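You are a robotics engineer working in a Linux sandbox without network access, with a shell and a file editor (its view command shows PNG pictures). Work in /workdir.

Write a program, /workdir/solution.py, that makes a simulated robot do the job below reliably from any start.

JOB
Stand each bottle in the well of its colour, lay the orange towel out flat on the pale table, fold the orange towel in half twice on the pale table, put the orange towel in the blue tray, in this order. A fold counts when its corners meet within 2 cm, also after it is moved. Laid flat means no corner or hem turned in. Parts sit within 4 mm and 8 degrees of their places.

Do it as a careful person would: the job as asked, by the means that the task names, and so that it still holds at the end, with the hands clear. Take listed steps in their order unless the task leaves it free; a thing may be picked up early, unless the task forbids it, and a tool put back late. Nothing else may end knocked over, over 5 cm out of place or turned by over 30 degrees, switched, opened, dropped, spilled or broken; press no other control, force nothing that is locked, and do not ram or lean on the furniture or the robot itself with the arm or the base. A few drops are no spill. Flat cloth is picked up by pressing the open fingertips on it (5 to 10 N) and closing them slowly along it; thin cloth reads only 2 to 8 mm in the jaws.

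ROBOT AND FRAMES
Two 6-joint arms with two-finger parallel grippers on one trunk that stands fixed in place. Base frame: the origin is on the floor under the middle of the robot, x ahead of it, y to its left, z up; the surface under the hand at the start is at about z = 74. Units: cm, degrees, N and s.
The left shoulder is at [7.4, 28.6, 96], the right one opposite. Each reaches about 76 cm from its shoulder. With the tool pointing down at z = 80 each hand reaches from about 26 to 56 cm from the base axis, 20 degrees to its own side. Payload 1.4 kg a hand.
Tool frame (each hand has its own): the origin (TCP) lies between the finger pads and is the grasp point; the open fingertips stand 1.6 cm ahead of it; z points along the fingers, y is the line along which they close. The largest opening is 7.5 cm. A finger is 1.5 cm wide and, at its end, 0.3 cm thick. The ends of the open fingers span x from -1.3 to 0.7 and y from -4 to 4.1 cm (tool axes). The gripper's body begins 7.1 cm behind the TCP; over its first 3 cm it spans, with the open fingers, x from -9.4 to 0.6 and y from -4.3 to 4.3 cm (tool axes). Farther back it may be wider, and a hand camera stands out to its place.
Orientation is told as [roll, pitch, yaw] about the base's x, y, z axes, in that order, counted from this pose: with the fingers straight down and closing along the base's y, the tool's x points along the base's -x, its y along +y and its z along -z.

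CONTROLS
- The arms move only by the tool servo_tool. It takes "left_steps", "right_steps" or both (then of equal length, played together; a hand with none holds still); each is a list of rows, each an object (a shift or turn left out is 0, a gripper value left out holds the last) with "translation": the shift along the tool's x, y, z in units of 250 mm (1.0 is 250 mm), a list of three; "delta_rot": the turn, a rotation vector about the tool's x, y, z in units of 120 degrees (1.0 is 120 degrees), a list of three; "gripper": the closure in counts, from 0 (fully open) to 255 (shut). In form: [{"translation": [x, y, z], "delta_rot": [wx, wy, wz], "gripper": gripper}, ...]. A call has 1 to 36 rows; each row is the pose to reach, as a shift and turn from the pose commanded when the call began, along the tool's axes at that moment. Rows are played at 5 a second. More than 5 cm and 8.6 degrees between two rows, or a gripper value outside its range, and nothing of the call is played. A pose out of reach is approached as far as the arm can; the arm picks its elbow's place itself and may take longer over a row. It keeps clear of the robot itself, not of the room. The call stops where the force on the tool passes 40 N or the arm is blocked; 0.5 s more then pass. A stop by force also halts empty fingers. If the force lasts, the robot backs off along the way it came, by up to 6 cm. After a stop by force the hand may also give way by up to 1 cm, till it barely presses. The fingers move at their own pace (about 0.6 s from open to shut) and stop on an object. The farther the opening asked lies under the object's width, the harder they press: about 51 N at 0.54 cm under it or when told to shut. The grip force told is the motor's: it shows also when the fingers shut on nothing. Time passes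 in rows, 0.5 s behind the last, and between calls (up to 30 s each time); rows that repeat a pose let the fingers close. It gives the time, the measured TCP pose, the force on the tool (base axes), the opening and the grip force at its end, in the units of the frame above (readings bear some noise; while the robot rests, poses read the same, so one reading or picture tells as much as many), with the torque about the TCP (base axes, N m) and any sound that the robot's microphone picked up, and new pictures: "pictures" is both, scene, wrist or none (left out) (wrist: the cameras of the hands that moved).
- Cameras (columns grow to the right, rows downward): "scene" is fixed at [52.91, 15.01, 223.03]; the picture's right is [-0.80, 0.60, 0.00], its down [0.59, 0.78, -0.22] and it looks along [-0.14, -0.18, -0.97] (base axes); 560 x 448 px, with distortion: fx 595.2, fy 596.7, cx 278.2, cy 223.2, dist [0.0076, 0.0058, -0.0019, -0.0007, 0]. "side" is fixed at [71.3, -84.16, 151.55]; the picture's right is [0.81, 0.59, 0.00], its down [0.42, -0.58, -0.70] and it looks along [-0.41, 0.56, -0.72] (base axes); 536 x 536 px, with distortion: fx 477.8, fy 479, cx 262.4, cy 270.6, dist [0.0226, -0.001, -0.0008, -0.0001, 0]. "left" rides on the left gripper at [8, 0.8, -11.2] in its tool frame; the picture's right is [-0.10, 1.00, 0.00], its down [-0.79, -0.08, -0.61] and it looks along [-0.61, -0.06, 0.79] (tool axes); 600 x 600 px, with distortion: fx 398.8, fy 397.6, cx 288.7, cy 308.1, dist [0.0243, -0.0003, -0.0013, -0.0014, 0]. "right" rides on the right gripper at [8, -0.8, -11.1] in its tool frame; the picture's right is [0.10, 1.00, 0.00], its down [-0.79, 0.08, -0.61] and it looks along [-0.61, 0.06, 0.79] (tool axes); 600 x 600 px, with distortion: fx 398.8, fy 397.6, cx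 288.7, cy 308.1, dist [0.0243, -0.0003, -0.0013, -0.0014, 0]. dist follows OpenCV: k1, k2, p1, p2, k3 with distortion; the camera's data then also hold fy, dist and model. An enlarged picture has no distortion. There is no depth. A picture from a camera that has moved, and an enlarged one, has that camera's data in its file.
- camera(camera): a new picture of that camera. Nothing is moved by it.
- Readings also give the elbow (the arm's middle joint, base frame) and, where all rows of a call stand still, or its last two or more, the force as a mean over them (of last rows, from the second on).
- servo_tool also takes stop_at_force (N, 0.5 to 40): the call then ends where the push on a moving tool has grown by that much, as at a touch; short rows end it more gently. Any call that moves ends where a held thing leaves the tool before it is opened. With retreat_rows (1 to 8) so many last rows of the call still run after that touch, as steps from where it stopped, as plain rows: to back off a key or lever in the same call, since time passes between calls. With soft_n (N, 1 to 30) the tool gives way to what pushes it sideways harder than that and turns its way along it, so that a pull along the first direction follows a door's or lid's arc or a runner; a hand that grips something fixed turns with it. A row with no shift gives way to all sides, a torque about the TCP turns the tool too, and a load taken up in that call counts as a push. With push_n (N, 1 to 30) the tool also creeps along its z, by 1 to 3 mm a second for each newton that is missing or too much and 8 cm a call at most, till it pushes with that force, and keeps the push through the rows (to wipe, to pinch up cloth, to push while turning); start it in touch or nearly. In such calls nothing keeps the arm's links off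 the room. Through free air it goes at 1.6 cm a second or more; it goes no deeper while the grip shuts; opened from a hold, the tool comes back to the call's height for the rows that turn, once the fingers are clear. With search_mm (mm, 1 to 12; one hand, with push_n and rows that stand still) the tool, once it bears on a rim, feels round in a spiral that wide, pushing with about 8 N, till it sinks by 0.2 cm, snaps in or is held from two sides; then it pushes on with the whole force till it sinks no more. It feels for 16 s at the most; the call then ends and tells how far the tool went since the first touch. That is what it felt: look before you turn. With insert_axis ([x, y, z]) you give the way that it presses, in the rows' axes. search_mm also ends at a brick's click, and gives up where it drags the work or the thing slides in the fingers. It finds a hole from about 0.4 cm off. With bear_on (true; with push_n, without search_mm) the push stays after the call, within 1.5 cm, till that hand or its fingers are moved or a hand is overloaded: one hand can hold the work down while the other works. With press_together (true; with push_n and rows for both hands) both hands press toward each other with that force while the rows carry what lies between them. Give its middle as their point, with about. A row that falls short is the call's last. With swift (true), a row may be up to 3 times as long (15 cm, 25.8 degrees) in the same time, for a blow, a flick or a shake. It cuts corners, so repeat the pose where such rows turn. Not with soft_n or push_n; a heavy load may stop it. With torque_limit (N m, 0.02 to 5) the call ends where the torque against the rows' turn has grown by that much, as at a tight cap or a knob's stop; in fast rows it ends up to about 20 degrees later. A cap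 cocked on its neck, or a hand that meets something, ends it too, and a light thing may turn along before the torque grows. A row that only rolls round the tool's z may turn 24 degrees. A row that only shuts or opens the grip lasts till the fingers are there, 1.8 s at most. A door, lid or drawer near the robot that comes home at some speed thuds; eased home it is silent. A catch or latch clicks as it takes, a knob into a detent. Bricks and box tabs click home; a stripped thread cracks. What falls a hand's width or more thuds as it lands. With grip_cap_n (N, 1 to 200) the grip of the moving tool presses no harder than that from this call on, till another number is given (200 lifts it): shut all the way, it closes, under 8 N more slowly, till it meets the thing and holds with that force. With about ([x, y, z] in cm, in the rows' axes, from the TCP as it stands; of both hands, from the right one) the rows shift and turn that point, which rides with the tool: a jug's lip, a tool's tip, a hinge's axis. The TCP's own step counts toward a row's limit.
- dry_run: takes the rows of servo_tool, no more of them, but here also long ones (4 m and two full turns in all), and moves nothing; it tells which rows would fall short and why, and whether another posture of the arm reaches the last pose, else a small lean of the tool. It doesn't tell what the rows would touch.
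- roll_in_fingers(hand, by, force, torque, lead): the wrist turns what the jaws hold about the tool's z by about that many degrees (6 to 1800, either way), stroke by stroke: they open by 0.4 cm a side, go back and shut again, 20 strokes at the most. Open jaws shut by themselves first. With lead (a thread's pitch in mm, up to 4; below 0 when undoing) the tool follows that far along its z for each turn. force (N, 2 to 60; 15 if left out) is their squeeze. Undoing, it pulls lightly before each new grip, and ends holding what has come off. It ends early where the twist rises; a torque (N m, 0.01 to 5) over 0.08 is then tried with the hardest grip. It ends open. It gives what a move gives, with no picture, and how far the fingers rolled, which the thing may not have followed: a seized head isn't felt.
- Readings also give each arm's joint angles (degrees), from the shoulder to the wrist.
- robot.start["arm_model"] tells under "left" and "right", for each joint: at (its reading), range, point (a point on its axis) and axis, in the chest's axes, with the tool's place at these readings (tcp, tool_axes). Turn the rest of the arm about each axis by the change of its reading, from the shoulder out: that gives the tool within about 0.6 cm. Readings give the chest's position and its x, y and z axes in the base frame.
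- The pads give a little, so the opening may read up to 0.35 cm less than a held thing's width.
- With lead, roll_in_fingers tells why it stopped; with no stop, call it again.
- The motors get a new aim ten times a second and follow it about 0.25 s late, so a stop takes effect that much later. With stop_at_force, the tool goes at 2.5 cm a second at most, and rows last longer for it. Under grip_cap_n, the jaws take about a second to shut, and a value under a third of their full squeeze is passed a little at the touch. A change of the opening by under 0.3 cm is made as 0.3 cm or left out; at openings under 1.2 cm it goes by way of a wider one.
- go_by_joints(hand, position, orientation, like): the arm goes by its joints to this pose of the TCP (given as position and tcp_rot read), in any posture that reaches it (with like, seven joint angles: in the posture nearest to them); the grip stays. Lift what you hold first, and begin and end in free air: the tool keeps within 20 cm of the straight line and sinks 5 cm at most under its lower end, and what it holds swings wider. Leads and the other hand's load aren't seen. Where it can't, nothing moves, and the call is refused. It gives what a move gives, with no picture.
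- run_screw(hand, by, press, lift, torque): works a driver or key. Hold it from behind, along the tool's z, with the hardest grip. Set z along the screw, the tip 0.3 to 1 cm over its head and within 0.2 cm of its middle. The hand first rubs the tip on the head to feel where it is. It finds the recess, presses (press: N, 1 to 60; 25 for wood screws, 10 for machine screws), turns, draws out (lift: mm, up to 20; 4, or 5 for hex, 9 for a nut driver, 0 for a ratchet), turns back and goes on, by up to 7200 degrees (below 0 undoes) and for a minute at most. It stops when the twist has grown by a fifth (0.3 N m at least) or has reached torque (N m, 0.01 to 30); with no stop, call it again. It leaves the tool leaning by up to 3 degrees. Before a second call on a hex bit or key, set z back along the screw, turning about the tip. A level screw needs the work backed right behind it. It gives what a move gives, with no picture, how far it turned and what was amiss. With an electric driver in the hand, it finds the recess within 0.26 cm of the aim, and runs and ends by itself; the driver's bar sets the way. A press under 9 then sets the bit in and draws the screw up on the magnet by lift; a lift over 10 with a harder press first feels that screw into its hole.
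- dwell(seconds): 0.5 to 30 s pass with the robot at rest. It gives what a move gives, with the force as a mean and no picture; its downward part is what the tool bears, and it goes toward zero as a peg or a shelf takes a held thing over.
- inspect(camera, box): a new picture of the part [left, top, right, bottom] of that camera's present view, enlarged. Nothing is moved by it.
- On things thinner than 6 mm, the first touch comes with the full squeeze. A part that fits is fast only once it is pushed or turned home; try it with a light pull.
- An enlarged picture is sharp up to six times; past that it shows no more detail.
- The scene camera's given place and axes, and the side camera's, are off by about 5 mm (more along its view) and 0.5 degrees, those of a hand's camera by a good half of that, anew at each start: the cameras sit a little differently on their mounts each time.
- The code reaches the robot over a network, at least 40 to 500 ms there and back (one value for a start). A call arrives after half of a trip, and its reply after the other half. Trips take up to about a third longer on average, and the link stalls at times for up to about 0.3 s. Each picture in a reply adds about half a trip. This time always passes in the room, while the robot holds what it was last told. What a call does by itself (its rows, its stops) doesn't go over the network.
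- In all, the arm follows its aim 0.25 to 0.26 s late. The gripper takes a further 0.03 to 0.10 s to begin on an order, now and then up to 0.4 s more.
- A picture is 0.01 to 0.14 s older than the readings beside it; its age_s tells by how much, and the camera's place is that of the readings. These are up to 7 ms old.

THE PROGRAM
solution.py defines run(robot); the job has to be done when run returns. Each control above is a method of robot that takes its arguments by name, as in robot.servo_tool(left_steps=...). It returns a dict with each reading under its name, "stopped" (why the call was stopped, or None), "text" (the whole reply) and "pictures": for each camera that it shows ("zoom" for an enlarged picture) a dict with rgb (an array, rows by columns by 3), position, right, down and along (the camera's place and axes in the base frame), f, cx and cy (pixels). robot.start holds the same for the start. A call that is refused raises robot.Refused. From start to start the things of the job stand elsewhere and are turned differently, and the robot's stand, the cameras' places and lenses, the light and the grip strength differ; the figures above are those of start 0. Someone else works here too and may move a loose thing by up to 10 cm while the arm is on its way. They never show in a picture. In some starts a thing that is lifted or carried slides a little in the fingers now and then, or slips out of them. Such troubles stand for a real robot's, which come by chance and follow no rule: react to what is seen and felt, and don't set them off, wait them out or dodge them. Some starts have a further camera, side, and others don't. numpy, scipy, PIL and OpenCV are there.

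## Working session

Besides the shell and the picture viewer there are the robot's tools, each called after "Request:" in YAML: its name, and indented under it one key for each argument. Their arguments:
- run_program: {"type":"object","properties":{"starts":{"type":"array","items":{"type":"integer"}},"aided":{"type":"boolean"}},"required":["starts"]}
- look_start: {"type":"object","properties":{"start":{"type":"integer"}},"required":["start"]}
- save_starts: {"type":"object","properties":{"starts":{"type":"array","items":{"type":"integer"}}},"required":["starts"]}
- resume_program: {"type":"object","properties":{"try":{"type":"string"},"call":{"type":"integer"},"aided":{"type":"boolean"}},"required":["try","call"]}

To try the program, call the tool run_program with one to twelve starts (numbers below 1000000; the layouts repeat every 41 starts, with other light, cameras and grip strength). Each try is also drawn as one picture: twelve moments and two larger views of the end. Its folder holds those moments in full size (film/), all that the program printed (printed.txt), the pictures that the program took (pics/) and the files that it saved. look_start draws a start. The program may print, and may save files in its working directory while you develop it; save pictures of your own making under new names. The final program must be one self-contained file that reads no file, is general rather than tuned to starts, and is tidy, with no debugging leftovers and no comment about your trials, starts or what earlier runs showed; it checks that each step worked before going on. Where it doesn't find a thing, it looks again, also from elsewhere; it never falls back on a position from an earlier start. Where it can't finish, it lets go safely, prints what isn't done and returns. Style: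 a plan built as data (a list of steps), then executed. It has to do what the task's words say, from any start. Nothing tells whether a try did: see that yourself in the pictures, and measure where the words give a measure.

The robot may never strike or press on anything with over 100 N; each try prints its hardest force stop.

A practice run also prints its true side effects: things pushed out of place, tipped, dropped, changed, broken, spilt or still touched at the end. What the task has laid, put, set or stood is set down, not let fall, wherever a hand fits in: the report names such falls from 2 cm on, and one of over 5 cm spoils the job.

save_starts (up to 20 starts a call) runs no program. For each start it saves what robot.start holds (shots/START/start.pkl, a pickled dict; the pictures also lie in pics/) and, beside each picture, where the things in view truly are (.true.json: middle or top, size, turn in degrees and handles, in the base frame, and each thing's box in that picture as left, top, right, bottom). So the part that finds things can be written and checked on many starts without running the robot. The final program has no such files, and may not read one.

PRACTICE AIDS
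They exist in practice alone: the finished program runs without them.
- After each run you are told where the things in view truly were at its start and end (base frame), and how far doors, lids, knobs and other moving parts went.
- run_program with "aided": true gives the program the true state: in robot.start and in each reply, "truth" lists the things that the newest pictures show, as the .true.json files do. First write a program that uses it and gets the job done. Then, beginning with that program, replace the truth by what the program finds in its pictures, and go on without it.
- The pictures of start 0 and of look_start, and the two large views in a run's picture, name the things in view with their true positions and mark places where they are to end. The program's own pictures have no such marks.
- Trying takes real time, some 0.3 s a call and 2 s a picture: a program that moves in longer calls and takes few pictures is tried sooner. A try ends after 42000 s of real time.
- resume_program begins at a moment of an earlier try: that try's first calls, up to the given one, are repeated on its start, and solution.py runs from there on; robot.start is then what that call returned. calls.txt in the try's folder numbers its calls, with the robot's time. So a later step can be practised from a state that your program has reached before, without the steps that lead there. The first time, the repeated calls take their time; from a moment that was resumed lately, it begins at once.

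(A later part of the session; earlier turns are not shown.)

```bash
cd /workdir && ls && wc -l src/*.py && cat src/p7_cloth.py
```

```text
dev
pics
runs
shots
solution.py
src
src_bak050
src_bak055
src_bak056
src_bak058
src_bak059
src_bak060
src_bak061
src_bak062
src_bak063
src_bak066
src_bak068
src_bak069
src_bak070
src_bak071
src_bak072
src_bak074
src_bak076
src_bak077
src_bak078
src_bak079
src_bak080
src_bak081
src_bak082
start0
viz
     1 src/all.py
    57 src/cy2.py
    54 src/cyc.py
    79 src/dbg.py
    22 src/e1.py
    22 src/e2.py
    26 src/e3.py
    74 src/lib0.py
   105 src/old_p6.py
   521 src/p1_base.py
   199 src/p2_reach.py
   150 src/p3_calibrate.py
   342 src/p4_see.py
   377 src/p5_bottles.py
   138 src/p6_towel_see.py
   211 src/p7_cloth.py
   724 src/p8_towel.py
   110 src/p9_job.py
    23 src/pat.py
     7 src/pv.py
    13 src/res.py
    57 src/t1.py
    14 src/t10.py
    11 src/t11.py
    23 src/t12.py
    29 src/t13.py
     5 src/t14.py
     9 src/t15.py
    19 src/t16.py
     7 src/t17.py
     5 src/t18.py
     5 src/t19.py
    27 src/t2.py
    30 src/t20.py
    26 src/t21.py
    42 src/t22.py
    40 src/t23.py
    38 src/t24.py
    21 src/t25.py
    19 src/t26.py
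    19 src/t27.py
    22 src/t28.py
     5 src/t29.py
    40 src/t3.py
    15 src/t30.py
    42 src/t4.py
    40 src/t5.py
    35 src/t6.py
    37 src/t7.py
    19 src/t8.py
    15 src/t9.py
     2 src/tb.py
    29 src/tcommon.py
    18 src/te.py
    30 src/tfold.py
    51 src/tl.py
     6 src/tp.py
     2 src/tt.py
     2 src/tv.py
     2 src/tw.py
     7 src/var.py
  4120 total
# ---------------------------------------------------------------- handling cloth

EMPTY_JAWS = 0.03
SPLAY = 36.0
TILTS = np.hstack([combinations(*[range(-105, 106, 15)] * 3), combinations(*[range(-10, 11, 5)] * 3)]).T
TILTS = TILTS[norm(TILTS) <= 106]
PLATE_BERTH = OWN_BODY[0]._replace(rounding=1.5)

# One finger pins the cloth at the anchor. The other starts outside it, lower by the tilt, and
# sweeps along the bearing inward. To stay under thick cloth, it may scoop by so much more tilt.
Pinch = namedtuple("Pinch", "anchor inward opening tilt scoop", defaults=[0])


def best_pair(poses, costs):
    """The least cost for one or both hands, and the pose or row of poses that each takes for it."""
    if len(poses) == 1:
        (hand, total), = costs.items()
        return total.min(), {hand: chosen(poses[hand], total.argmin())}
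    few = {hand: np.argsort(costs[hand])[:90] for hand in HANDS}
    (left, radii), (right, _) = (arm_balls(hand, chosen(poses[hand], few[hand]), HAND_ROOM)
                                 for hand in HANDS)
    gap = norm(left[:, None, ..., :7, None, :] - right[..., None, :7, :]) - radii[:7, None] - radii[:7]
    total = (costs["left"][few["left"], None] + costs["right"][few["right"]]
             + tightness(gap.reshape(*gap.shape[:2], -1).min(-1)))
    picks = np.unravel_index(total.argmin(), total.shape)
    return total.min(), {hand: chosen(poses[hand], few[hand][k]) for hand, k in zip(HANDS, picks)}


def to_inner_finger(pinch, R):
    return R[..., 1] * np.sign(R[..., 1] @ heading(pinch.inward))[..., None]


def closed_to(pinch, pose, width):
    """The pose at which jaws that have closed to this width keep to the anchor and to the table."""
    step = pinch.opening * np.sin(np.radians(pinch.tilt))
    scoop = np.clip(np.degrees(np.arcsin(step / max(width, abs(step), 0.1))) - pinch.tilt, 0, pinch.scoop)
    R = turn_by(scoop * np.cross(heading(pinch.inward), UP)) @ pose.R
    drift = (pinch.opening * to_inner_finger(pinch, pose.R) - width * to_inner_finger(pinch, R)) / 2
    return tip_pose(pose.p + pose.R @ FINGERTIP + drift * [1, 1, -1], R)


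def plan_pinches(rig, pinches, obstacles, freedom, then=None, yaws=(90, -90), leans=range(-30, 43, 6),
                 play=20):
    """The cost and the hands' poses for their pinches.

    freedom tells how far the jaws may turn. then gives each hand a motion that is to follow, and
    play how far they may turn during that.
    """
    off, flip, lean = combinations(freedom * np.arange(-2, 3) / 1.5, yaws, leans)
    poses, costs, obstacles = {}, {}, obstacles + [PLATE_BERTH]
    for hand, pinch in pinches.items():
        R = (attitude(pinch.inward + flip + off, 0, -np.sign(flip) * pinch.tilt)
             @ turn_by(np.outer(lean, [0, -1, 0])))
        tips = pinch.anchor - pinch.opening / 2 * to_inner_finger(pinch, R)
        # A leaning finger stands on one corner of its end.
        tips += 0.5 * R[..., 0] * np.clip(3 * R[:, 2:, 0], -1, 1)
        poses[hand] = low = tip_pose(tips, R)
        shut = closed_to(pinch, low, 1.0)
        other = rig.arms[opposite(hand)].aim if len(pinches) == 1 else None
        costs[hand] = (off / freedom) ** 2 + (lean / 25) ** 2 + sum(
            awkwardness(rig, hand, pose, obstacles, opening, other) / 2.5 for pose, opening in (
                (aloft(low), pinch.opening), (shifted(low, 7 * UP), pinch.opening),
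                (low, pinch.opening), (shut, 1.0)))
        if then:
            later = awkwardness(rig, hand, joined(then[hand], Pose(low.p, shut.R)), obstacles)
            change = np.hypot(np.subtract.outer(off + flip, off + flip), np.subtract.outer(lean, lean))
            costs[hand] += np.minimum((later + (change / play) ** 2).min(1), 30)
    return best_pair(poses, costs)


def hover(rig, poses, obstacles, opening):
    """Bring open hands a little over their poses, from above."""
    approach(rig, {hand: aloft(pose) for hand, pose in poses.items()}, obstacles, opening=opening)
    rig.travel({hand: [shifted(pose, z * UP) for z in (7, 5)] for hand, pose in poses.items()})


def gather(rig, hand, pinch, pose):
    """Press open fingertips on the cloth, and close them along it."""
    widths = np.r_[[pinch.opening] * 4, np.arange(pinch.opening, 1.2, -0.5), 0]
    # Rows in which a hand stands still would each wait for the fingers.
    way = {hand: [shifted(closed_to(pinch, pose, width), 0.12 * (1 - k % 2) * pose.R[:, 0])
                  for k, width in enumerate(widths)]}
    pressing = {"push_n": 6, "insert_axis": (-UP @ pose.R).tolist()}
    stopped = rig.move(way, opening=widths, **pressing)
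    if stopped and rig.arms[hand].opening > pinch.opening - 1:
        stopped = rig.move(way, opening=widths, loaded=True)
    if stopped:
        rig.set_jaws([hand], 0.0, **pressing)


def pinch_cloth(rig, pinches, poses, obstacles, thickness=EMPTY_JAWS):
    """Pinch up cloth of at least this thickness; gives where each hand's inner finger came down on it."""
    rig.travel({hand: [shifted(pose, z * UP) for z in (2.8, 1.6, 0.9, 0.4, 0)] for hand, pose in poses.items()},
               loaded=True)
    pinned = {hand: pinches[hand].anchor + rig.arms[hand].pose.p - pose.p for hand, pose in poses.items()}
    for hand, pose in poses.items():
        gather(rig, hand, pinches[hand], pose)
    dbg("dragged", [rig.arms[h].tip - pinned[h] for h in poses], [rig.arms[h].opening for h in poses])  #dbg
    if min(rig.arms[hand].opening for hand in poses) < thickness:
        let_go(rig, {hand: -heading(pinches[hand].inward) for hand in poses}, obstacles)
        raise Trouble("a pinch missed the cloth, or a layer of it")
    rig.travel({hand: [Pose(rig.arms[hand].pose.p + 3.5 * UP, closed_to(pinches[hand], pose, 0).R)]
                for hand, pose in poses.items()}, speed=8)
    check_hold(rig, poses)
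    return pinned


def holding(rig):
    return [hand for hand, arm in rig.arms.items() if EMPTY_JAWS < arm.opening < 3]


def check_hold(rig, hands):
    for hand in hands:
        if hand not in holding(rig):
            raise Trouble(f"the {hand} hand holds no cloth")


def pursue(rig, ways, **options):
    """Lead hands through their waypoints, going on where a pose between two of them falls short."""
    hand = next(iter(ways))
    for _ in range(4):
        path = stacked([rig.arms[hand].aim] + ways[hand]).p
        stopped = rig.move(ways, **options)
        if stopped != OUT_OF_REACH:
            break
        away = norm(path - rig.arms[hand].pose.p)
        passed = np.argmin(away[:-1] + away[1:] - norm(np.diff(path, axis=0)))
        ways = {name: way[passed:] for name, way in ways.items()}
    return stopped


def carry(rig, stations, obstacles, pitching=0.5, **options):
    """Lead held cloth through stations.

    A station is ({hand: the fingertip's place with the tool's axes}, how far these may turn).
    pitching is what a turn about the line between the hands costs, as against other turns.
    """
    poses = {hand: arm.aim for hand, arm in rig.arms.items()}
    ways, obstacles = {hand: [] for hand in stations[0][0]}, obstacles + [PLATE_BERTH]
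    for tips, freedom in stations:
        between = unit(tips["left"].p - tips["right"].p) if len(tips) > 1 else np.zeros(3)
        tilts = TILTS @ turn("z", -bearing(between))
        turned = (norm(tilts) ** 2 + (pitching - 1) * (tilts @ between) ** 2) / freedom ** 2
        choices, costs = {}, {}
        for hand, tip in tips.items():
            choices[hand] = tip_pose(tip.p, turn_by(tilts) @ tip.R)
            motion = norm(inverse(hand, choices[hand]) - inverse(hand, poses[hand]))
            other = None if len(tips) > 1 else poses[opposite(hand)]
            costs[hand] = (turned + (motion / 120) ** 2
                           + awkwardness(rig, hand, choices[hand], obstacles, other=other))
        cost, best = best_pair(choices, costs)
        dbg("  carry", [(h[0], tips[h].p, turn_vector(best[h].R @ tips[h].R.T).round()) for h in tips], cost)  #dbg
        if np.isinf(cost):
            raise Trouble("the cloth cannot be carried there")
        poses.update(best)
        for hand in tips:
            ways[hand].append(best[hand])
    stopped = pursue(rig, ways, loaded=len(ways) > 1, **options)
    if stopped and (stopped == OUT_OF_REACH or "stop_at_force" not in options):
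        raise Trouble(stopped)
    check_hold(rig, ways)


def station(yaws, line, ahead, height, span, splay, freedom, lean=0.0):
    """Hands over a line on the table; splay turns their jaws toward the corners' diagonals.

    ahead, height, splay and lean are for both hands alike, or pairs for the left and the right one.
    """
    rows = np.transpose(np.broadcast_arrays(ahead, [span / 2, -span / 2], height, splay, lean))
    return {hand: Pose(placed(line, row[:3]),
                       line.R @ turn("y", -row[4]) @ attitude(yaws[hand] + HANDS[hand] * row[3]))
            for hand, row in zip(HANDS, rows) if hand in yaws}, freedom


def paired(hand, own, other):
    """A hand's own value and the other hand's, as a pair for the left and the right one."""
    return (own, other) if hand == "left" else (other, own)


def yaw_to_cloth(pinch, pose):
    return 90 * np.sign(wrapped(yaw_of(pose.R) - pinch.inward))


def let_go(rig, outward, obstacles, dabs=()):
    """Open the jaws with the inner fingers at rest, and leave each the way that its hem points.

    On their way these fingers dab the hem down, at the given distances.
    """
    aims, widths = {hand: rig.arms[hand].aim for hand in outward}, np.arange(1.5, 5.6)

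    def leg(hand, width, along, rise):
        aim = aims[hand]
        drift = aim.R[:, 1] * np.sign(aim.R[:, 1] @ outward[hand])
        pose = shifted(aim, drift * (width - 0.5) / 2 + along * outward[hand] + rise * UP)
        lowest = placed(pose, FINGERTIP)[2] - abs(drift[2]) * width / 2
        return shifted(pose, max(TABLE_Z + 0.9 - lowest, 0) * UP)

    def room_along(hand, way):
        return min(clearance(hand, stacked(way), obstacles + [PLATE_BERTH], widths[-1]).min(), 0.3)

    rig.move({hand: [leg(hand, w, 0, 0) for w in widths] for hand in aims}, opening=widths, loaded=True)
    # A hem that is to be dabbed at its very end is first left free to spring open.
    path = [(0, 2.2), (dabs[0] - 1, 1)] if dabs and dabs[0] > 1 else []
    path += [(at + 0.2 * k, rise) for at in dabs for k, rise in enumerate((0.2, -1.1, -1.1, 0.3))]
    path += [(dabs[-1] + 1, 2), (dabs[-1] + 1.2, 4)] if dabs else [(0.6, 0.3), (1, 2), (1.5, 4)]
    rig.move({hand: max(([leg(hand, widths[-1], share * along, rise) for along, rise in path]
                         for share in (1, 0.5, 0)), key=partial(room_along, hand)) for hand in aims},
             speed=8, loaded=True)
    raise_hands(rig, obstacles, outward)
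```

```bash
cd /workdir && cat src/p8_towel.py
```

```text
# ---------------------------------------------------------------- laying the towel flat

WORK_AREA = Grid((17, -62), (70, 16), 4)
HIGH_REACH = 73.8
TRAY_RIM = np.vstack(np.linspace(*(np.roll(rectangle(*TRAY_SIZE[:2]), k, 0) for k in (0, 1)), 16)[1:-1])


def see_tray(rig, view):
    return find_tray(view, behind_arms(rig, view.table_points()))


def survey_towel(rig, room):
    """With the arms out of the way, find the tray and the towel's outline, and check the bottles."""
    raise_hands(rig, room.obstacles())
    clear_view(rig, np.vstack([*WORK_AREA.points(), placed(room.holder.pose, WELLS + 5 * UP)]),
               room.obstacles())
    whole, hidden = rig.look(TABLE.corners()), partial(behind_arms, rig)
    if not all(shows_seated(whole, room, colour) for colour in filter(room.seated, COLOURS)):
        dbg("RESURVEY")  #dbg
        room.bottles = {}
        survey_bench(rig, room)
    with contextlib.suppress(Trouble):
        room.tray = first_found(partial(see_tray, rig), [whole], views_from_elsewhere(rig, room))
    rough = first_found(partial(find_towel, hidden=hidden), [whole], views_from_elsewhere(rig, room))
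    view = view_of(rig, room, np.vstack([rough.points[::8] + way for way in circle(3, count=8)]))
    room.towel = find_towel(view, hidden, room.layers * LAYER)
    room.top = find_top(view, room.towel, room.layers * LAYER)
    if room.under is not None:
        measure_fold(room)
    dbg_towel(room)  #dbg


def plan_lane(obstacles):
    """The room beside the flat towel where it fits best, and the frame of its near edge there."""
    x, y, facing = combinations((23, 25, 27), np.arange(-24, 3, 0.5), range(-16, 17, 4))
    x += abs(facing) / 5
    hems = at_height(combinations(np.linspace(-3, 48, 35), TOWEL_WIDTH * np.r_[-0.5, 0.5]).T, 0)
    points = at_height(np.c_[x, y], BOARD_Z)[:, None] + hems @ turn_by(-facing[:, None] * UP)
    gap = np.min([box_distance(box, at_height(points, box.pose.p[2])).min(1) for box in obstacles], 0)
    beyond = norm(points[:, -1] - at_height(shoulder("left"), BOARD_Z)) + 2.3 - HIGH_REACH
    best = np.argmin(np.maximum(6 - gap, 0) ** 2 + 99 * (gap < -0.4) + ((x - 23) / 2) ** 2
                     + ((y + 5) / 8) ** 2 + (facing / 8) ** 2 + np.maximum(beyond, 0) ** 2 / 1.2)
    return gap[best], frame([x[best], y[best], TABLE_Z], facing[best])


def plan_tray_way(room, goal):
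    """The cost and the frames that take the tray to a goal, round the towel and over little new ground."""
    share = np.linspace(0, 1, 13)
    bow_x, bow_y, lag = combinations(range(-15, 16, 3), range(-15, 16, 3), (-1, 0, 1))
    bulge, (first, last) = share * (1 - share), (bearing(pose.R[:, 0]) for pose in (room.tray, goal))
    ways = Pose(room.tray.p + np.outer(share, goal.p - room.tray.p)
                + 4 * bulge[:, None] * at_height(np.c_[bow_x, bow_y], 0)[:, None],
                turn_by((first + (last - first) * (share + np.outer(lag, bulge)))[..., None] * UP))
    rims = ways.p[..., None, :] + TRAY_RIM @ np.swapaxes(ways.R, -1, -2)
    sheet, obstacles = fit_sheet(room.towel), room.obstacles(but=["tray"])
    if room.in_tray() < 0.4:
        obstacles.append(slab(sheet.pose, np.r_[sheet.sides[[1, 0]], 3]))
    gap = np.min([box_distance(box, at_height(rims, box.pose.p[2])).min(-1) for box in obstacles], 0)
    nearest, rightmost = np.moveaxis(rims.min(2), -1, 0)[:2]
    cost = (2 * np.maximum(2.5 - gap, 0) ** 2 + np.maximum(14 - nearest, 0) ** 2 / 2
            + np.maximum(rightmost[0, [0, -1]].min() - rightmost, 0) ** 2 / 6).max(1)
    cost += (bow_x ** 2 + bow_y ** 2) / 300 + lag ** 2 / 4
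    k = cost.argmin(); dbg("tray way", cost[k], bow_x[k], bow_y[k], lag[k], "gap", gap[k].min(), "near", nearest[k].min(), "right", rightmost[k].min() - rightmost[0, [0, -1]].min())  #dbg
    return cost.min(), chosen(ways, cost.argmin())


def move_tray(rig, room, goal):
    """Grip a long wall of the tray, and slide the tray to its goal, or as far as the wrist can turn."""
    hand, tray, obstacles = "right", room.tray, room.obstacles(but=["tray"])
    frames = plan_tray_way(room, goal)[1]
    along, side, yaw, lean = combinations(range(-10, 11, 5), (1, -1), (0, 180), range(-24, 25, 8))
    grips = tip_pose(at_height(np.c_[along, side * (TRAY_SIZE[1] / 2 - 0.15)], 1.7), attitude(yaw, lean))
    ways = joined(frames, chosen(grips, np.s_[:, None]))
    cloth = norm((ways.p[:, :1] - room.towel.points)[..., :2]).min(1)
    cost = np.maximum.accumulate(sum(awkwardness(rig, hand, poses, obstacles, 5.0)
                                     for poses in (ways, aloft(ways))), 1)
    cost += ((lean / 15) ** 2 + (along / 10) ** 2 + np.maximum(5 - cloth, 0) ** 2)[:, None]
    cost += np.r_[[np.inf] * 5, np.arange(14, 7, -1), 0]
    best, last = np.unravel_index(cost.argmin(), cost.shape)
    dbg("tray grip", cost.min(), along[best], side[best], yaw[best], lean[best], float(last))  #dbg
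    if np.isinf(cost.min()):
        raise Trouble("the tray's wall is out of reach")
    start, *way = (chosen(ways, (best, k)) for k in range(last + 1))
    hover(rig, {hand: start}, room.obstacles(), 5.0)
    with contextlib.suppress(Trouble):
        room.tray = see_tray(rig, rig.look(TABLE.corners()))
    if not tray_is_at(room, tray, 2):
        raise Trouble("the tray is not where it was")
    room.tray_home = room.tray_home or tray
    rig.go(hand, start, stop_at_force=15)
    rig.set_jaws([hand], 0.0, rest=2)
    dbg("tray held", rig.arms[hand].opening, rig.arms[hand].pose.p - start.p)  #dbg
    stopped = pursue(rig, {hand: [shifted(pose, 0.2 * UP) for pose in way]}, speed=9, loaded=True)
    room.tray = tray if stopped else chosen(frames, last)
    rig.set_jaws([hand], 3.4, rest=1, loaded=True)
    rig.move({hand: [shifted(rig.arms[hand].aim, 4 * UP)]})
    survey_towel(rig, room)
    dbg("tray moved", stopped, room.tray.p - goal.p, bearing(room.tray.R[:, 0]) - bearing(goal.R[:, 0]))  #dbg


def tray_is_at(room, place, tolerance):
    return norm(placed(room.tray, TRAY) - placed(place, TRAY)).max() < tolerance


def tray_aside(room, by):
    """The tray's frame if it stands so much to the right of where it was found."""
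    home = room.tray_home or room.tray
    return shifted(home, -by * home.R[:, 1])


def spare_room(room, tray):
    """The room beside the flat towel if the tray stands there."""
    return plan_lane(room.obstacles(but=["tray"]) + [slab(tray, TRAY_SIZE, 0.5)])[0]


def has_room(room):
    return spare_room(room, room.tray) > 3.6


def make_room(rig, room):
    """Move the tray as far aside from its own place as the towel needs, over bare table only."""
    need = next((by for by in (0, 3, 4.5, 6, 7.5, 9) if spare_room(room, tray_aside(room, by)) > 4.3), 10)
    beyond = np.arange(3.0, need + 3.5)
    rows = placed(tray_aside(room, TRAY_SIZE[1] / 2), at_height(combinations(-beyond, range(-17, 18))[::-1].T, 0))
    view = view_of(rig, room, rows)
    free = wooden(view) | coloured(view, "pale blue")
    taken = (sample(free, view.pixel(rows)) < 0.5) & view.shows(rows, 2) & ~behind_arms(rig, rows)
    dbg("make room", need, taken.reshape(len(beyond), -1).mean(1))  #dbg
    by = np.min(beyond[taken.reshape(len(beyond), -1).mean(1) > 0.15] - 1.5, initial=need)
    move_tray(rig, room, tray_aside(room, by))


def confirm_towel(rig, room, hand, point):
    """Make sure, by the camera of a hovering hand, that the towel still lies as it did at this point."""
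    view, loop = rig.hand_view(hand), room.towel.points
    inward = unit(np.cross(UP, np.roll(loop, -8, 0) - np.roll(loop, 8, 0)))
    near = norm((loop - point)[:, :2]) < 9
    bare = wooden(view) & (tint(view)[..., 0] < 0.24)
    cloth = coloured(view, "orange") & (view.rgb[..., 0] > 110)
    for depth, wrong in ((2.5, bare), (-2.5, cloth)):
        probes = np.array([at_height(loop + depth * inward, z)[near] for z in (TABLE_Z, point[2])])
        seen = view.shows(probes).all(0)
        dbg("confirm", hand, depth, seen.sum(), np.sum(sample(wrong, view.pixel(probes)).min(0) > 0.5))  #dbg
        if np.sum(sample(wrong, view.pixel(probes)).min(0) > 0.5) > 0.3 * seen.sum() + 3:
            raise Trouble("the towel is not where it was")


def take_corners(rig, room, corners, pinches, then, freedom):
    """Pinch up all layers at two corners of the towel; gives the hands' poses, and the points that they pinned.

    After a miss, the jaws are tilted otherwise, and in the end less is asked of their reading.
    """
    tilt, thickness = (0, 3, 6, -3)[room.misses % 4], 0.3 * (room.layers - 1) / (1 + room.misses // 2)
    pinches = {hand: pinch._replace(tilt=pinch.tilt + tilt) for hand, pinch in pinches.items()}
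    cost, poses = plan_pinches(rig, pinches, room.obstacles(), freedom, then, play=3.3 * freedom)
    dbg("take corners", cost, {h: (yaw_of(p.R).round(), p.R[:, 2]) for h, p in poses.items()})  #dbg
    room.misses += 1
    if np.isinf(cost):
        raise Trouble("the towel's corners are out of reach")
    hover(rig, poses, room.obstacles(), pinches["left"].opening)
    for hand, corner in zip(HANDS, corners):
        confirm_towel(rig, room, hand, at_height(corner, pinches[hand].anchor[2] + 0.8))
    pinned = pinch_cloth(rig, pinches, poses, room.obstacles(), EMPTY_JAWS + thickness)
    room.misses = 0
    dbg_hold(rig)  #dbg
    return {hand: closed_to(pinches[hand], pose, 0) for hand, pose in poses.items()}, pinned


def corner_pairs(outline):
    """Pairs of a left and a right corner, the likeliest ends of a near, short edge first."""
    pairs = []
    for left, right in itertools.permutations(find_corners(outline), 2):
        line, apart = edge_between(left.point, right.point), norm(left.point - right.point)
        facing = abs(bearing(line.R[:, 0]))
        if facing < 100 and 9 < apart < 36:
            cloth = local(line, outline.points)[:, 0]
            doubt = (np.sqrt(min(left.flaw, 16)) + np.sqrt(min(right.flaw, 16))
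                     + max(facing - 30, 0) / 10 + line.p[0] / 4 + min(-cloth.min(), cloth.max()) / 3
                     + abs(apart - TOWEL_WIDTH) / (4 if apart < TOWEL_WIDTH else 2))
            pairs.append((doubt, left, right))
    return [pair[1:] for pair in sorted(pairs, key=itemgetter(0))]


def open_edge(outline):
    """The left and right end of a short edge that lies open toward the robot, if there is one."""
    if area_within(outline.points) < 0.5 * TOWEL_LENGTH * TOWEL_WIDTH:
        return None
    for left, right in corner_pairs(outline):
        facing = bearing(left.point - right.point) - 90
        if (abs(norm(left.point - right.point) - TOWEL_WIDTH + 0.8) < 1.8 and abs(facing) < 45
                and all(corner.flaw < 6 and abs(wrapped(bearing(corner.inward) - facing + 45 * side)) < 20
                        for corner, side in ((left, 1), (right, -1)))):
            return left.point, right.point
    return None


def tip_pinches(room, tip):
    """Pinches at a tip of the towel, and beside it in case it lies against something.

    With both fingertips on a folded towel, a pinch takes the top layer alone and so undoes the folds.
    """
    outline, depth, jaws = (room.top, 7.0, (5.4, 3.0)) if room.layers > 1 else (room.towel, 4.3, (6.2, 8.0))
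    depth, height = depth + 0.5 * (room.misses % 3), 0.8 + room.layers * LAYER
    for steps in (0, 10, -10, 20, -20):
        loop = np.roll(outline.points, -norm(outline.points - tip).argmin() - steps, 0)
        inward = unit(np.cross(UP, loop[10] - loop[-10]))
        yield Pinch(loop[0] + depth * inward + height * UP, bearing(inward), *jaws)


def take_tip(rig, room, lane, hands, tips):
    """Pinch up the first of these tips that is in reach; gives the hand and its yaw to the cloth."""
    for tip, hand in itertools.product(tips, hands):
        later = Pose(placed(lane, [15, 12 * HANDS[hand], 10]), lane.R @ turn("z", -18 * HANDS[hand]))
        for pinch in tip_pinches(room, tip):
            then = {hand: joined(later, inverted(frame(pinch.anchor, pinch.inward)))}
            # Only one way round leaves the wrist the turn that it needs to hang the towel up.
            cost, poses = plan_pinches(rig, {hand: pinch}, room.obstacles(), 12, then, [90 * HANDS[hand]])
            dbg("tip", hand, pinch.anchor, round(pinch.inward), cost)  #dbg
            if np.isfinite(cost):
                hover(rig, poses, room.obstacles(), pinch.opening)
                room.misses += 1
                pinch_cloth(rig, {hand: pinch}, poses, room.obstacles())
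                room.tries["unfolding"] += int(room.gap < np.inf)
                room.misses, room.layers, room.laid, room.gap = 0, 1, None, np.inf
                return hand, yaw_to_cloth(pinch, poses[hand])
    raise Trouble("no tip of the towel is in reach")


def tips_near(outline, spot, spread):
    """The outline's tips, those first that are likeliest the corner which is looked for at a spot."""
    return [corner.point for corner in sorted(find_corners(outline), key=lambda corner: (
        norm(corner.point - spot) / spread + np.sqrt(min(corner.flaw, 25))))]


# The yaw of a hand to cloth that it caught from below, and that so leaves it on its camera's side.
CAUGHT = 180
HANG_HEIGHT = 67.0
# How long the towel hangs from a hand that holds it doubled, near a corner, and right at one.
HALF_DIAGONAL, ROUGH_DIAGONAL, TRUE_DIAGONAL = 37.0, 43.5, 47.5
# The places (back, down) from which a hand comes to catch the hanging towel's end.
CATCHING = [(9, 2.5), (6, 2.5), (3, 2.5), (-0.3, 2.5), (-0.3, 0)]


def hang(rig, room, lane, hand, yaw):
    """Let the towel hang from one hand alone, high over the lane."""
    other = opposite(hand)
    if rig.arms[other].opening < 3:
        rig.set_jaws([other], FULL_OPENING, rest=2)
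    raise_hands(rig, room.obstacles(), [other])
    make_way(rig, other, room.obstacles() + [hanging_room(rig, hand)])
    over = partial(station, {hand: yaw}, Pose(lane.p * [1, 0.55, 1], lane.R), 15)
    halfway = (rig.arms[hand].tip[2] - TABLE_Z + HANG_HEIGHT) / 2
    carry(rig, [over(halfway, 0, -110, 60, 45), over(HANG_HEIGHT, 0, -180, 40, 90)], room.obstacles(), speed=18)


def hanging_room(rig, hand):
    return Box(frame(rig.arms[hand].tip - 28 * UP, 0), 16 * UP, 9.0)


def level_poses(rig, hand, point, obstacles, places, lean, roll, dislike):
    """Nearly level poses that face a point from these places (back, down).

    dislike gives the cost of the bearing that they face.
    """
    yaw, more, twist = combinations(range(-140, 141, 10), (-20, -13, -6, 0, 6), (-30, -15, 0, 15, 30))
    R = attitude(yaw, lean + more) @ turn_by(np.outer(roll + twist, UP))
    poses = [Pose(point - back * heading(yaw) - down * UP, R) for back, down in places]
    motion = norm(inverse(hand, poses[0]) - inverse(hand, rig.arms[hand].aim))
    obstacles, other = obstacles + [PLATE_BERTH, ball(shoulder(hand), 8.5)], rig.arms[opposite(hand)].aim
    cost = dislike(yaw) + (more / 12) ** 2 + (twist / 25) ** 2 + (motion / 150) ** 2 + np.max(
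        [awkwardness(rig, hand, pose, obstacles, FULL_OPENING, other) for pose in poses], axis=0)
< truncated lines 272-443 >
... 5.8, 1.5)
        end = Pose(placed(lane, local(line, anchor) + 3 * UP), lane.R)
        then[hand] = joined(end, inverted(Pose(anchor, line.R)))
    poses, _ = take_corners(rig, room, corners, pinches, then, 6)
    yaws = {hand: yaw_to_cloth(pinches[hand], poses[hand]) for hand in HANDS}
    span = TOWEL_WIDTH + 0.8 - norm(corners[0] - corners[1]) + hand_span(rig)
    carry(rig, [station(yaws, line, 4, 9, span, -SPLAY, 30), station(yaws, line, 8, 28, span, -SPLAY / 2, 45)],
          room.obstacles(), speed=16)
    return yaws, span


def draw_out(rig, room, lane, yaws, span):
    """Set the hanging towel's free end down far away, and draw the rest back to the robot."""
    over, obstacles = partial(station, yaws, lane), room.obstacles()
    reach = next(ahead for ahead in np.arange(52, 0, -0.5) if all(
        norm((placed(lane, [ahead, side * span / 2, 0]) - shoulder(hand))[:2]) < HIGH_REACH
        for hand, side in HANDS.items()))
    carry(rig, [over(26, 47, span, 0, 60), over(reach, 45.5, span, 0, 60)], obstacles, speed=16, rest=4)
    carry(rig, [over(reach - back, height, span, 0, 60) for back, height in ((0, 43.3), (3, 41.3), (7, 38.5))],
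          obstacles, speed=6)
    carry(rig, [over(reach - 19, 27, span, -10, 45), over(max(reach - 30, 14), 16, span, -20, 30),
                over(9.3, 7, span, -SPLAY, 20), over(3.4, 1.6, span, -SPLAY, 15)],
          obstacles + [PLATE_BERTH._replace(rounding=3.8)], speed=11)
    dbg_hold(rig)  #dbg
    let_go(rig, {hand: -lane.R @ heading(-side * SPLAY) for hand, side in HANDS.items()},
           obstacles, (0.7, 1.8))


def flatten_towel(rig, room):
    """Hanging free opens one end of the towel, so it is laid out one way and then the other."""
    lane, edge = plan_lane(room.obstacles())[1], room.layers == 1 and open_edge(room.towel)
    room.tries["edge"] += 1
    if edge and room.tries["edge"] == 2:
        slide_towel(rig, room, edge_between(*edge), 6, [(5, 11), (5, 9)])
        return
    if edge and room.tries["edge"] < 5:
        yaws, span = lift_edge(rig, room, lane, edge)
        lay_out = draw_out if room.laid is shake_out else shake_out
    else:
        yaws, span = take_short_edge(rig, room, lane)
        lay_out = shake_out
    room.laid, room.tries["edge"] = lay_out, 0
    lay_out(rig, room, lane, yaws, span)
    dbg("LAID", lay_out.__name__)  #dbg
    survey_towel(rig, room)


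def lies_flat(room):
    sharp = [corner for corner in find_corners(room.towel) if corner.flaw < 8]
    return (len(sharp) == 4 and has_size(room, WHOLE_WIDTH, WHOLE_LENGTH, 1.5)
            and area_within(room.top.points) > 0.98 * area_within(room.towel.points))


# ---------------------------------------------------------------- folding and putting away

# Both folds go across the towel's length. A fold across the first one would leave the inner layers
# too long by the way round its crease, and so push their corners apart.
WHOLE_WIDTH, WHOLE_LENGTH = (27.8, 31.6), (43.5, 46.2)
HALF_LENGTH, QUARTER_LENGTH = (20.0, 23.8), (8.8, 13.4)
FOLD_TOLERANCE = 2.0

# A fold lifts so many layers, with pinches (depth, opening, tilt) that are set in from the sides.
# The hands rise to the places (ahead, height) of lift, then follow arc to where the far edge is,
# and end short of it and to its left. They draw the edge between them taut by so much.
# A pinch that is thicker than the layers has rolled them up, and they unroll by a multiple of that.
Fold = namedtuple("Fold", "layers pinch inset lift arc short aside taut unroll")
FIRST_FOLD = Fold(1, (4.2, 6.2, 3.0), 2.7, [(0, 9), (-3.5, 21.5)],
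                  [(-18, 16), (-9, 13.5), (-3, 6.5)], (0.8, 0.5), 0.4, 0.5, (0, 0))
SECOND_FOLD = Fold(2, (4.4, 6.7, 8.0), 2.7, [(1.5, 5), (4, 7)],
                   [(-6.5, 8), (-3.5, 6.5), (-1.5, 4.3)], (0.6, 0.4), 0.2, 0.3, (0, 4))
END_PINCH = (5.6, 7.4, 15, 0)
SHARES = np.linspace(0, 1, 7)


def plan_slide(rig, obstacles, frames, twist, spots):
    """The cost and the hands' ways for sliding the towel through frames by two spots on it."""
    yaw, lean, later = combinations(range(-180, 180, 15), *[range(-36, 37, 12)] * 2)[..., None]
    R = attitude(yaw + SHARES * twist, lean + SHARES * (later - lean))
    ways = {hand: tip_pose(frames.p + frames.R @ spot, R) for hand, spot in zip(HANDS, spots)}
    return best_pair(ways, {
        hand: (np.hypot(lean, later)[:, 0] / 30) ** 2
        + awkwardness(rig, hand, way, obstacles, 6.0).max(1)
        + awkwardness(rig, hand, aloft(chosen(way, np.s_[:, 0])), obstacles, 6.0)
        for hand, way in ways.items()})


def slide_towel(rig, room, now, place, holds):
    """Press open fingers on the towel at one of these holds (ahead, aside), and slide it into the lane.

    If need be, it is turned only a part of the way.
    """
    obstacles, plans, height = room.obstacles(), [], max(room.layers, 2) * LAYER
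    lane = plan_lane(obstacles)[1]
    path = np.outer(np.minimum(2 * SHARES, 1), placed(lane, [place, 0, 0]) - now.p)
    for part, (ahead, aside) in itertools.product((1, 0.5), holds):
        twist = part * wrapped(bearing(lane.R[:, 0]) - bearing(now.R[:, 0]))
        frames = Pose(now.p + path, turn("z", SHARES * twist) @ now.R)
        plans.append(plan_slide(rig, obstacles, frames, twist, [[ahead, aside, height], [ahead, -aside, height]]))
        dbg("slide", ahead, aside, twist, plans[-1][0], {h: (yaw_of(w.R)[[0, -1]], w.R[[0, -1], 2, 0]) for h, w in plans[-1][1].items()})  #dbg
        if plans[-1][0] < 4:
            break
    cost, ways = min(plans, key=itemgetter(0))
    if np.isinf(cost):
        raise Trouble("the towel cannot be slid from where it lies")
    hover(rig, {hand: chosen(way, 0) for hand, way in ways.items()}, obstacles, 6.0)
    rig.travel({hand: [chosen(way, 0)] for hand, way in ways.items()}, speed=8, loaded=True)
    rig.travel({hand: [chosen(way, k) for k in (0, 0, 0, *range(len(way.p)))]
                for hand, way in ways.items()}, speed=5, push_n=2)
    rig.move({hand: [shifted(arm.aim, 2.5 * UP)] for hand, arm in rig.arms.items()})
    survey_towel(rig, room)


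def edge_pinches(fold, corners):
    """The pinches at the towel's near corners, and the motion that takes each to the fold's end."""
    near, (depth, opening, tilt), pinches, then = edge_between(*corners[:2]), fold.pinch, {}, {}
    for (hand, side), corner in zip(HANDS.items(), corners):
        anchor = corner + near.R @ [depth, -side * fold.inset, fold.layers * LAYER]
        pinches[hand] = Pinch(anchor, bearing(near.R[:, 0]), opening, tilt)
        end = Pose(anchor + near.R @ [8 + 13 / fold.layers, 0, 2], near.R @ turn("y", -10 - 10 * side))
        then[hand] = joined(end, inverted(Pose(anchor, near.R)))
    return pinches, then


def taut_line(rig, poses, pinned, taut):
    """The line between two pinches, and a maker of stations at places (ahead, rise) over any line.

    The hands turn about the line between them only, or the cloth would go slack and ruck up.
    """
    held = edge_between(*(arm.tip for arm in rig.arms.values()))
    span = norm((pinned["left"] - pinned["right"])[:2]) + taut
    return held, lambda line, places: [
        ({hand: Pose(placed(line, [ahead, side * span / 2, rise]), line.R @ held.R.T @ poses[hand].R)
          for hand, side in HANDS.items()}, 5) for ahead, rise in places]


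def fold_over(rig, room, fold):
    """Lay the towel's near edge on its far one."""
    sheet, obstacles, height = fit_sheet(room.towel), room.obstacles(), fold.layers * LAYER
    near, (pinches, then) = edge_between(*sheet.corners[:2]), edge_pinches(fold, sheet.corners)
    poses, pinned = take_corners(rig, room, sheet.corners, pinches, then, 1.5)
    dbg("layers", [a.opening for a in rig.arms.values()], [(pinned[h] - c) @ near.R for h, c in zip(HANDS, sheet.corners)])  #dbg
    shorts = fold.short + fold.unroll * np.clip([arm.opening - LAYER for arm in rig.arms.values()], -0.2, 0.35)
    held, arc = taut_line(rig, poses, pinned, fold.taut)
    carry(rig, arc(held, fold.lift), obstacles, 0.03, speed=12)
    view = rig.look(placed(near, rectangle(30, 38) + [26 / fold.layers, 0, 0]))
    far = find_far_edge(find_towel(view, partial(behind_arms, rig), height), near, sheet.sides[2] + 0.3)
    dbg("far edge", far.p, local(edge_between(*sheet.corners[[3, 2]]), far.p), bearing(far.R[:, 0]) - bearing(sheet.corners[3] - sheet.corners[2]) + 90)  #dbg
    dbg_side(rig, 18)  #dbg
    end = edge_between(*(
        placed(far, (pinned[hand] - corner) @ near.R * [-1, 1, 0] + [-short, side * sheet.sides[0] / 2 + fold.aside, 0])
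        for (hand, side), corner, short in zip(HANDS.items(), sheet.corners, shorts)))
    carry(rig, arc(end, fold.arc), obstacles, 0.03, speed=10)
    carry(rig, arc(end, [(0, 0.8 + 2 * height)]), obstacles, 0.03, speed=5)
    dbg_hold(rig, True)  #dbg
    room.layers = 2 * fold.layers
    room.under = placed(far, np.outer([1, -1], [0, sheet.sides[2] / 2 + 0.15, 0]))
    let_go(rig, dict.fromkeys(HANDS, far.R[:, 0]), obstacles, (2.2, 3.3))
    survey_towel(rig, room)


def measure_fold(room):
    """Tell from a fresh fold's top layer, and from the far corners that it covered, how well they meet."""
    pose = fit_sheet(room.towel).pose
    top, widest = corner_reach(room.top.points, pose), corner_reach(room.towel.points, pose, 2.6)
    under, room.under = np.minimum(corner_reach(room.under, pose), widest), None
    covered = room.stack[:room.layers // 2]
    room.stack = np.r_[covered - covered.max(0), [(top - under)[:2] - [-0.2, 0.15]]]
    room.gap = norm(room.stack[:, None] - room.stack).max()
    dbg("MEASURED", room.layers // 2, *(room.stack[1:] - room.stack[0]).reshape(-1, 2), room.gap)  #dbg


def corners_meet(room):
    """Whether the last fold measured well, and no layer has slid out since.

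    Each time that the towel had to be unfolded again, a little more is let pass.
    """
    pose, limit = fit_sheet(room.towel).pose, FOLD_TOLERANCE + 0.1 * (room.tries["unfolding"] - 2)
    bared = norm(corner_reach(room.towel.points, pose, 2.6) - corner_reach(room.top.points, pose))
    return room.gap < limit and bared.max() < limit + 0.4


def lies_in_reach(rig, room, fold):
    """Whether the towel lies well for a fold; with each attempt, less is asked."""
    pinches, then = edge_pinches(fold, fit_sheet(room.towel).corners)
    room.tries[fold.layers] += 1
    dbg("in reach", fold.layers, plan_pinches(rig, pinches, room.obstacles(), 1.5, then, play=5)[0])  #dbg
    return plan_pinches(rig, pinches, room.obstacles(), 1.5, then, play=5)[0] < 12 * room.tries[fold.layers]


def fold_towel(fold, rig, room):
    """Fold the towel, or first slide it to where the hands have the room for that."""
    if lies_in_reach(rig, room, fold):
        fold_over(rig, room, fold)
    else:
        slide_towel(rig, room, fit_sheet(room.towel).pose, 23, [(ahead / fold.layers, 10) for ahead in (10, 7, 4)])


def has_size(room, across, ahead, ragged=2.4):
    """Whether the towel is a neat rectangle whose sides are within these bounds."""
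    sheet = fit_sheet(room.towel)
    least, most = np.transpose(2 * [across, ahead])
    return sheet.ragged < ragged and np.all((least < sheet.sides) & (sheet.sides < most))


def is_halved(room):
    return has_size(room, WHOLE_WIDTH, HALF_LENGTH) and corners_meet(room)


def is_quartered(room):
    """Whether the towel is folded twice, and does not lie over the tray's rim."""
    return ((has_size(room, WHOLE_WIDTH, QUARTER_LENGTH) or has_size(room, QUARTER_LENGTH, WHOLE_WIDTH))
            and corners_meet(room) and not 0.1 < room.in_tray() < 0.97)


def is_stowed(room):
    return room.in_tray() > 0.5 and is_quartered(room)


def before_towel(room, nearer, aside):
    """The tray's frame if it stands alongside the folded towel, between that and the robot."""
    near = edge_between(*fit_sheet(room.towel).corners[:2])
    return frame(placed(near, [-nearer, aside, 0]), bearing(near.R[:, 0]) - 90)


def over_tray(tray):
    """The line in the tray on which the towel is laid: toward the far wall, well off the robot's plate."""
    return Pose(placed(tray, [0, 3.2, 0]), tray.R @ turn("z", 90))


def end_pinches(room, tray):
    """The folded towel's ends, the pinches there, and the motion that takes each into the tray."""
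    sheet, (depth, *jaws) = fit_sheet(room.towel), END_PINCH
    ends = [edge_between(*sheet.corners[pair]) for pair in ([3, 0], [1, 2])]
    pinches = {hand: Pinch(placed(end, [depth, 0, 3.3 * LAYER]), bearing(end.R[:, 0]), *jaws)
               for hand, end in zip(HANDS, ends)}
    then = joined(shifted(over_tray(tray), 4 * UP), inverted(sheet.pose))
    return [end.p for end in ends], pinches, dict.fromkeys(HANDS, then)


def cost_of_putting(rig, room, tray, margin):
    """How awkward it is to take the folded towel's ends if the tray stands there, give or take a margin."""
    _, pinches, then = end_pinches(room, tray)
    obstacles = room.obstacles(but=["tray"]) + [slab(tray, TRAY_SIZE + [2 * margin, 2 * margin, 0], 0.5, 0.8)]
    return plan_pinches(rig, pinches, obstacles, 2, then, play=6.6)[0]


def tray_is_near(rig, room):
    return (is_quartered(room) and tray_is_at(room, before_towel(room, 16, -2), 9)
            and cost_of_putting(rig, room, room.tray, 0) < 14 * (1 + room.tries["ends"]))


def fetch_tray(rig, room):
    """Bring the tray to where both hands reach it, or first slide the towel to where that can be done."""
    goals = [before_towel(room, *place) for place in ((15, -2), (17.5, -2), (15.5, -6))]
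    costs = [plan_tray_way(room, goal)[0] + cost_of_putting(rig, room, goal, 0.8) for goal in goals]
    room.tries["ends"] += 1
    dbg("fetch", np.array(costs))  #dbg
    if min(costs) < 14 * room.tries["ends"]:
        move_tray(rig, room, goals[np.argmin(costs)])
    elif not has_room(room):
        make_room(rig, room)
    else:
        slide_towel(rig, room, fit_sheet(room.towel).pose, 25 + 2 * (room.tries["ends"] % 3), [(0, 11), (-2, 9)])


def put_in_tray(rig, room):
    """Carry the folded towel by all the layers of both ends; those of a loose end would slide apart."""
    ends, pinches, then = end_pinches(room, room.tray)
    poses, pinned = take_corners(rig, room, ends, pinches, then, 2)
    dbg("layers", [a.opening for a in rig.arms.values()], [a.tip - pinned[h] for h, a in rig.arms.items()])  #dbg
    held, arc = taut_line(rig, poses, pinned, 0.3)
    obstacles = room.obstacles(but=["tray"]) + tray_walls(room.tray)
    line = over_tray(room.tray)
    carry(rig, arc(held, [(-1, 9), (-5, 10)]) + arc(line, [(3.8, 10)]), obstacles, 0.3, speed=9)
    dbg_hold(rig, True)  #dbg
    carry(rig, arc(line, [(2, 6), (0.5, 3.2), (0, 2.6)]), obstacles, 0.3, speed=6)
    dbg_side(rig, 18)  #dbg
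    let_go(rig, {hand: side * line.R[:, 1] for hand, side in HANDS.items()}, obstacles)
    survey_towel(rig, room)
    dbg("IN TRAY", room.in_tray(), local(room.tray, room.towel.points).min(0), local(room.tray, room.towel.points).max(0))  #dbg
```

Request:
save_starts:
  starts: [0]

```text
shots/0: start.pkl, pics/000_scene.true.json, pics/000_right.true.json, pics/000_left.true.json, pics/000_side.true.json
```

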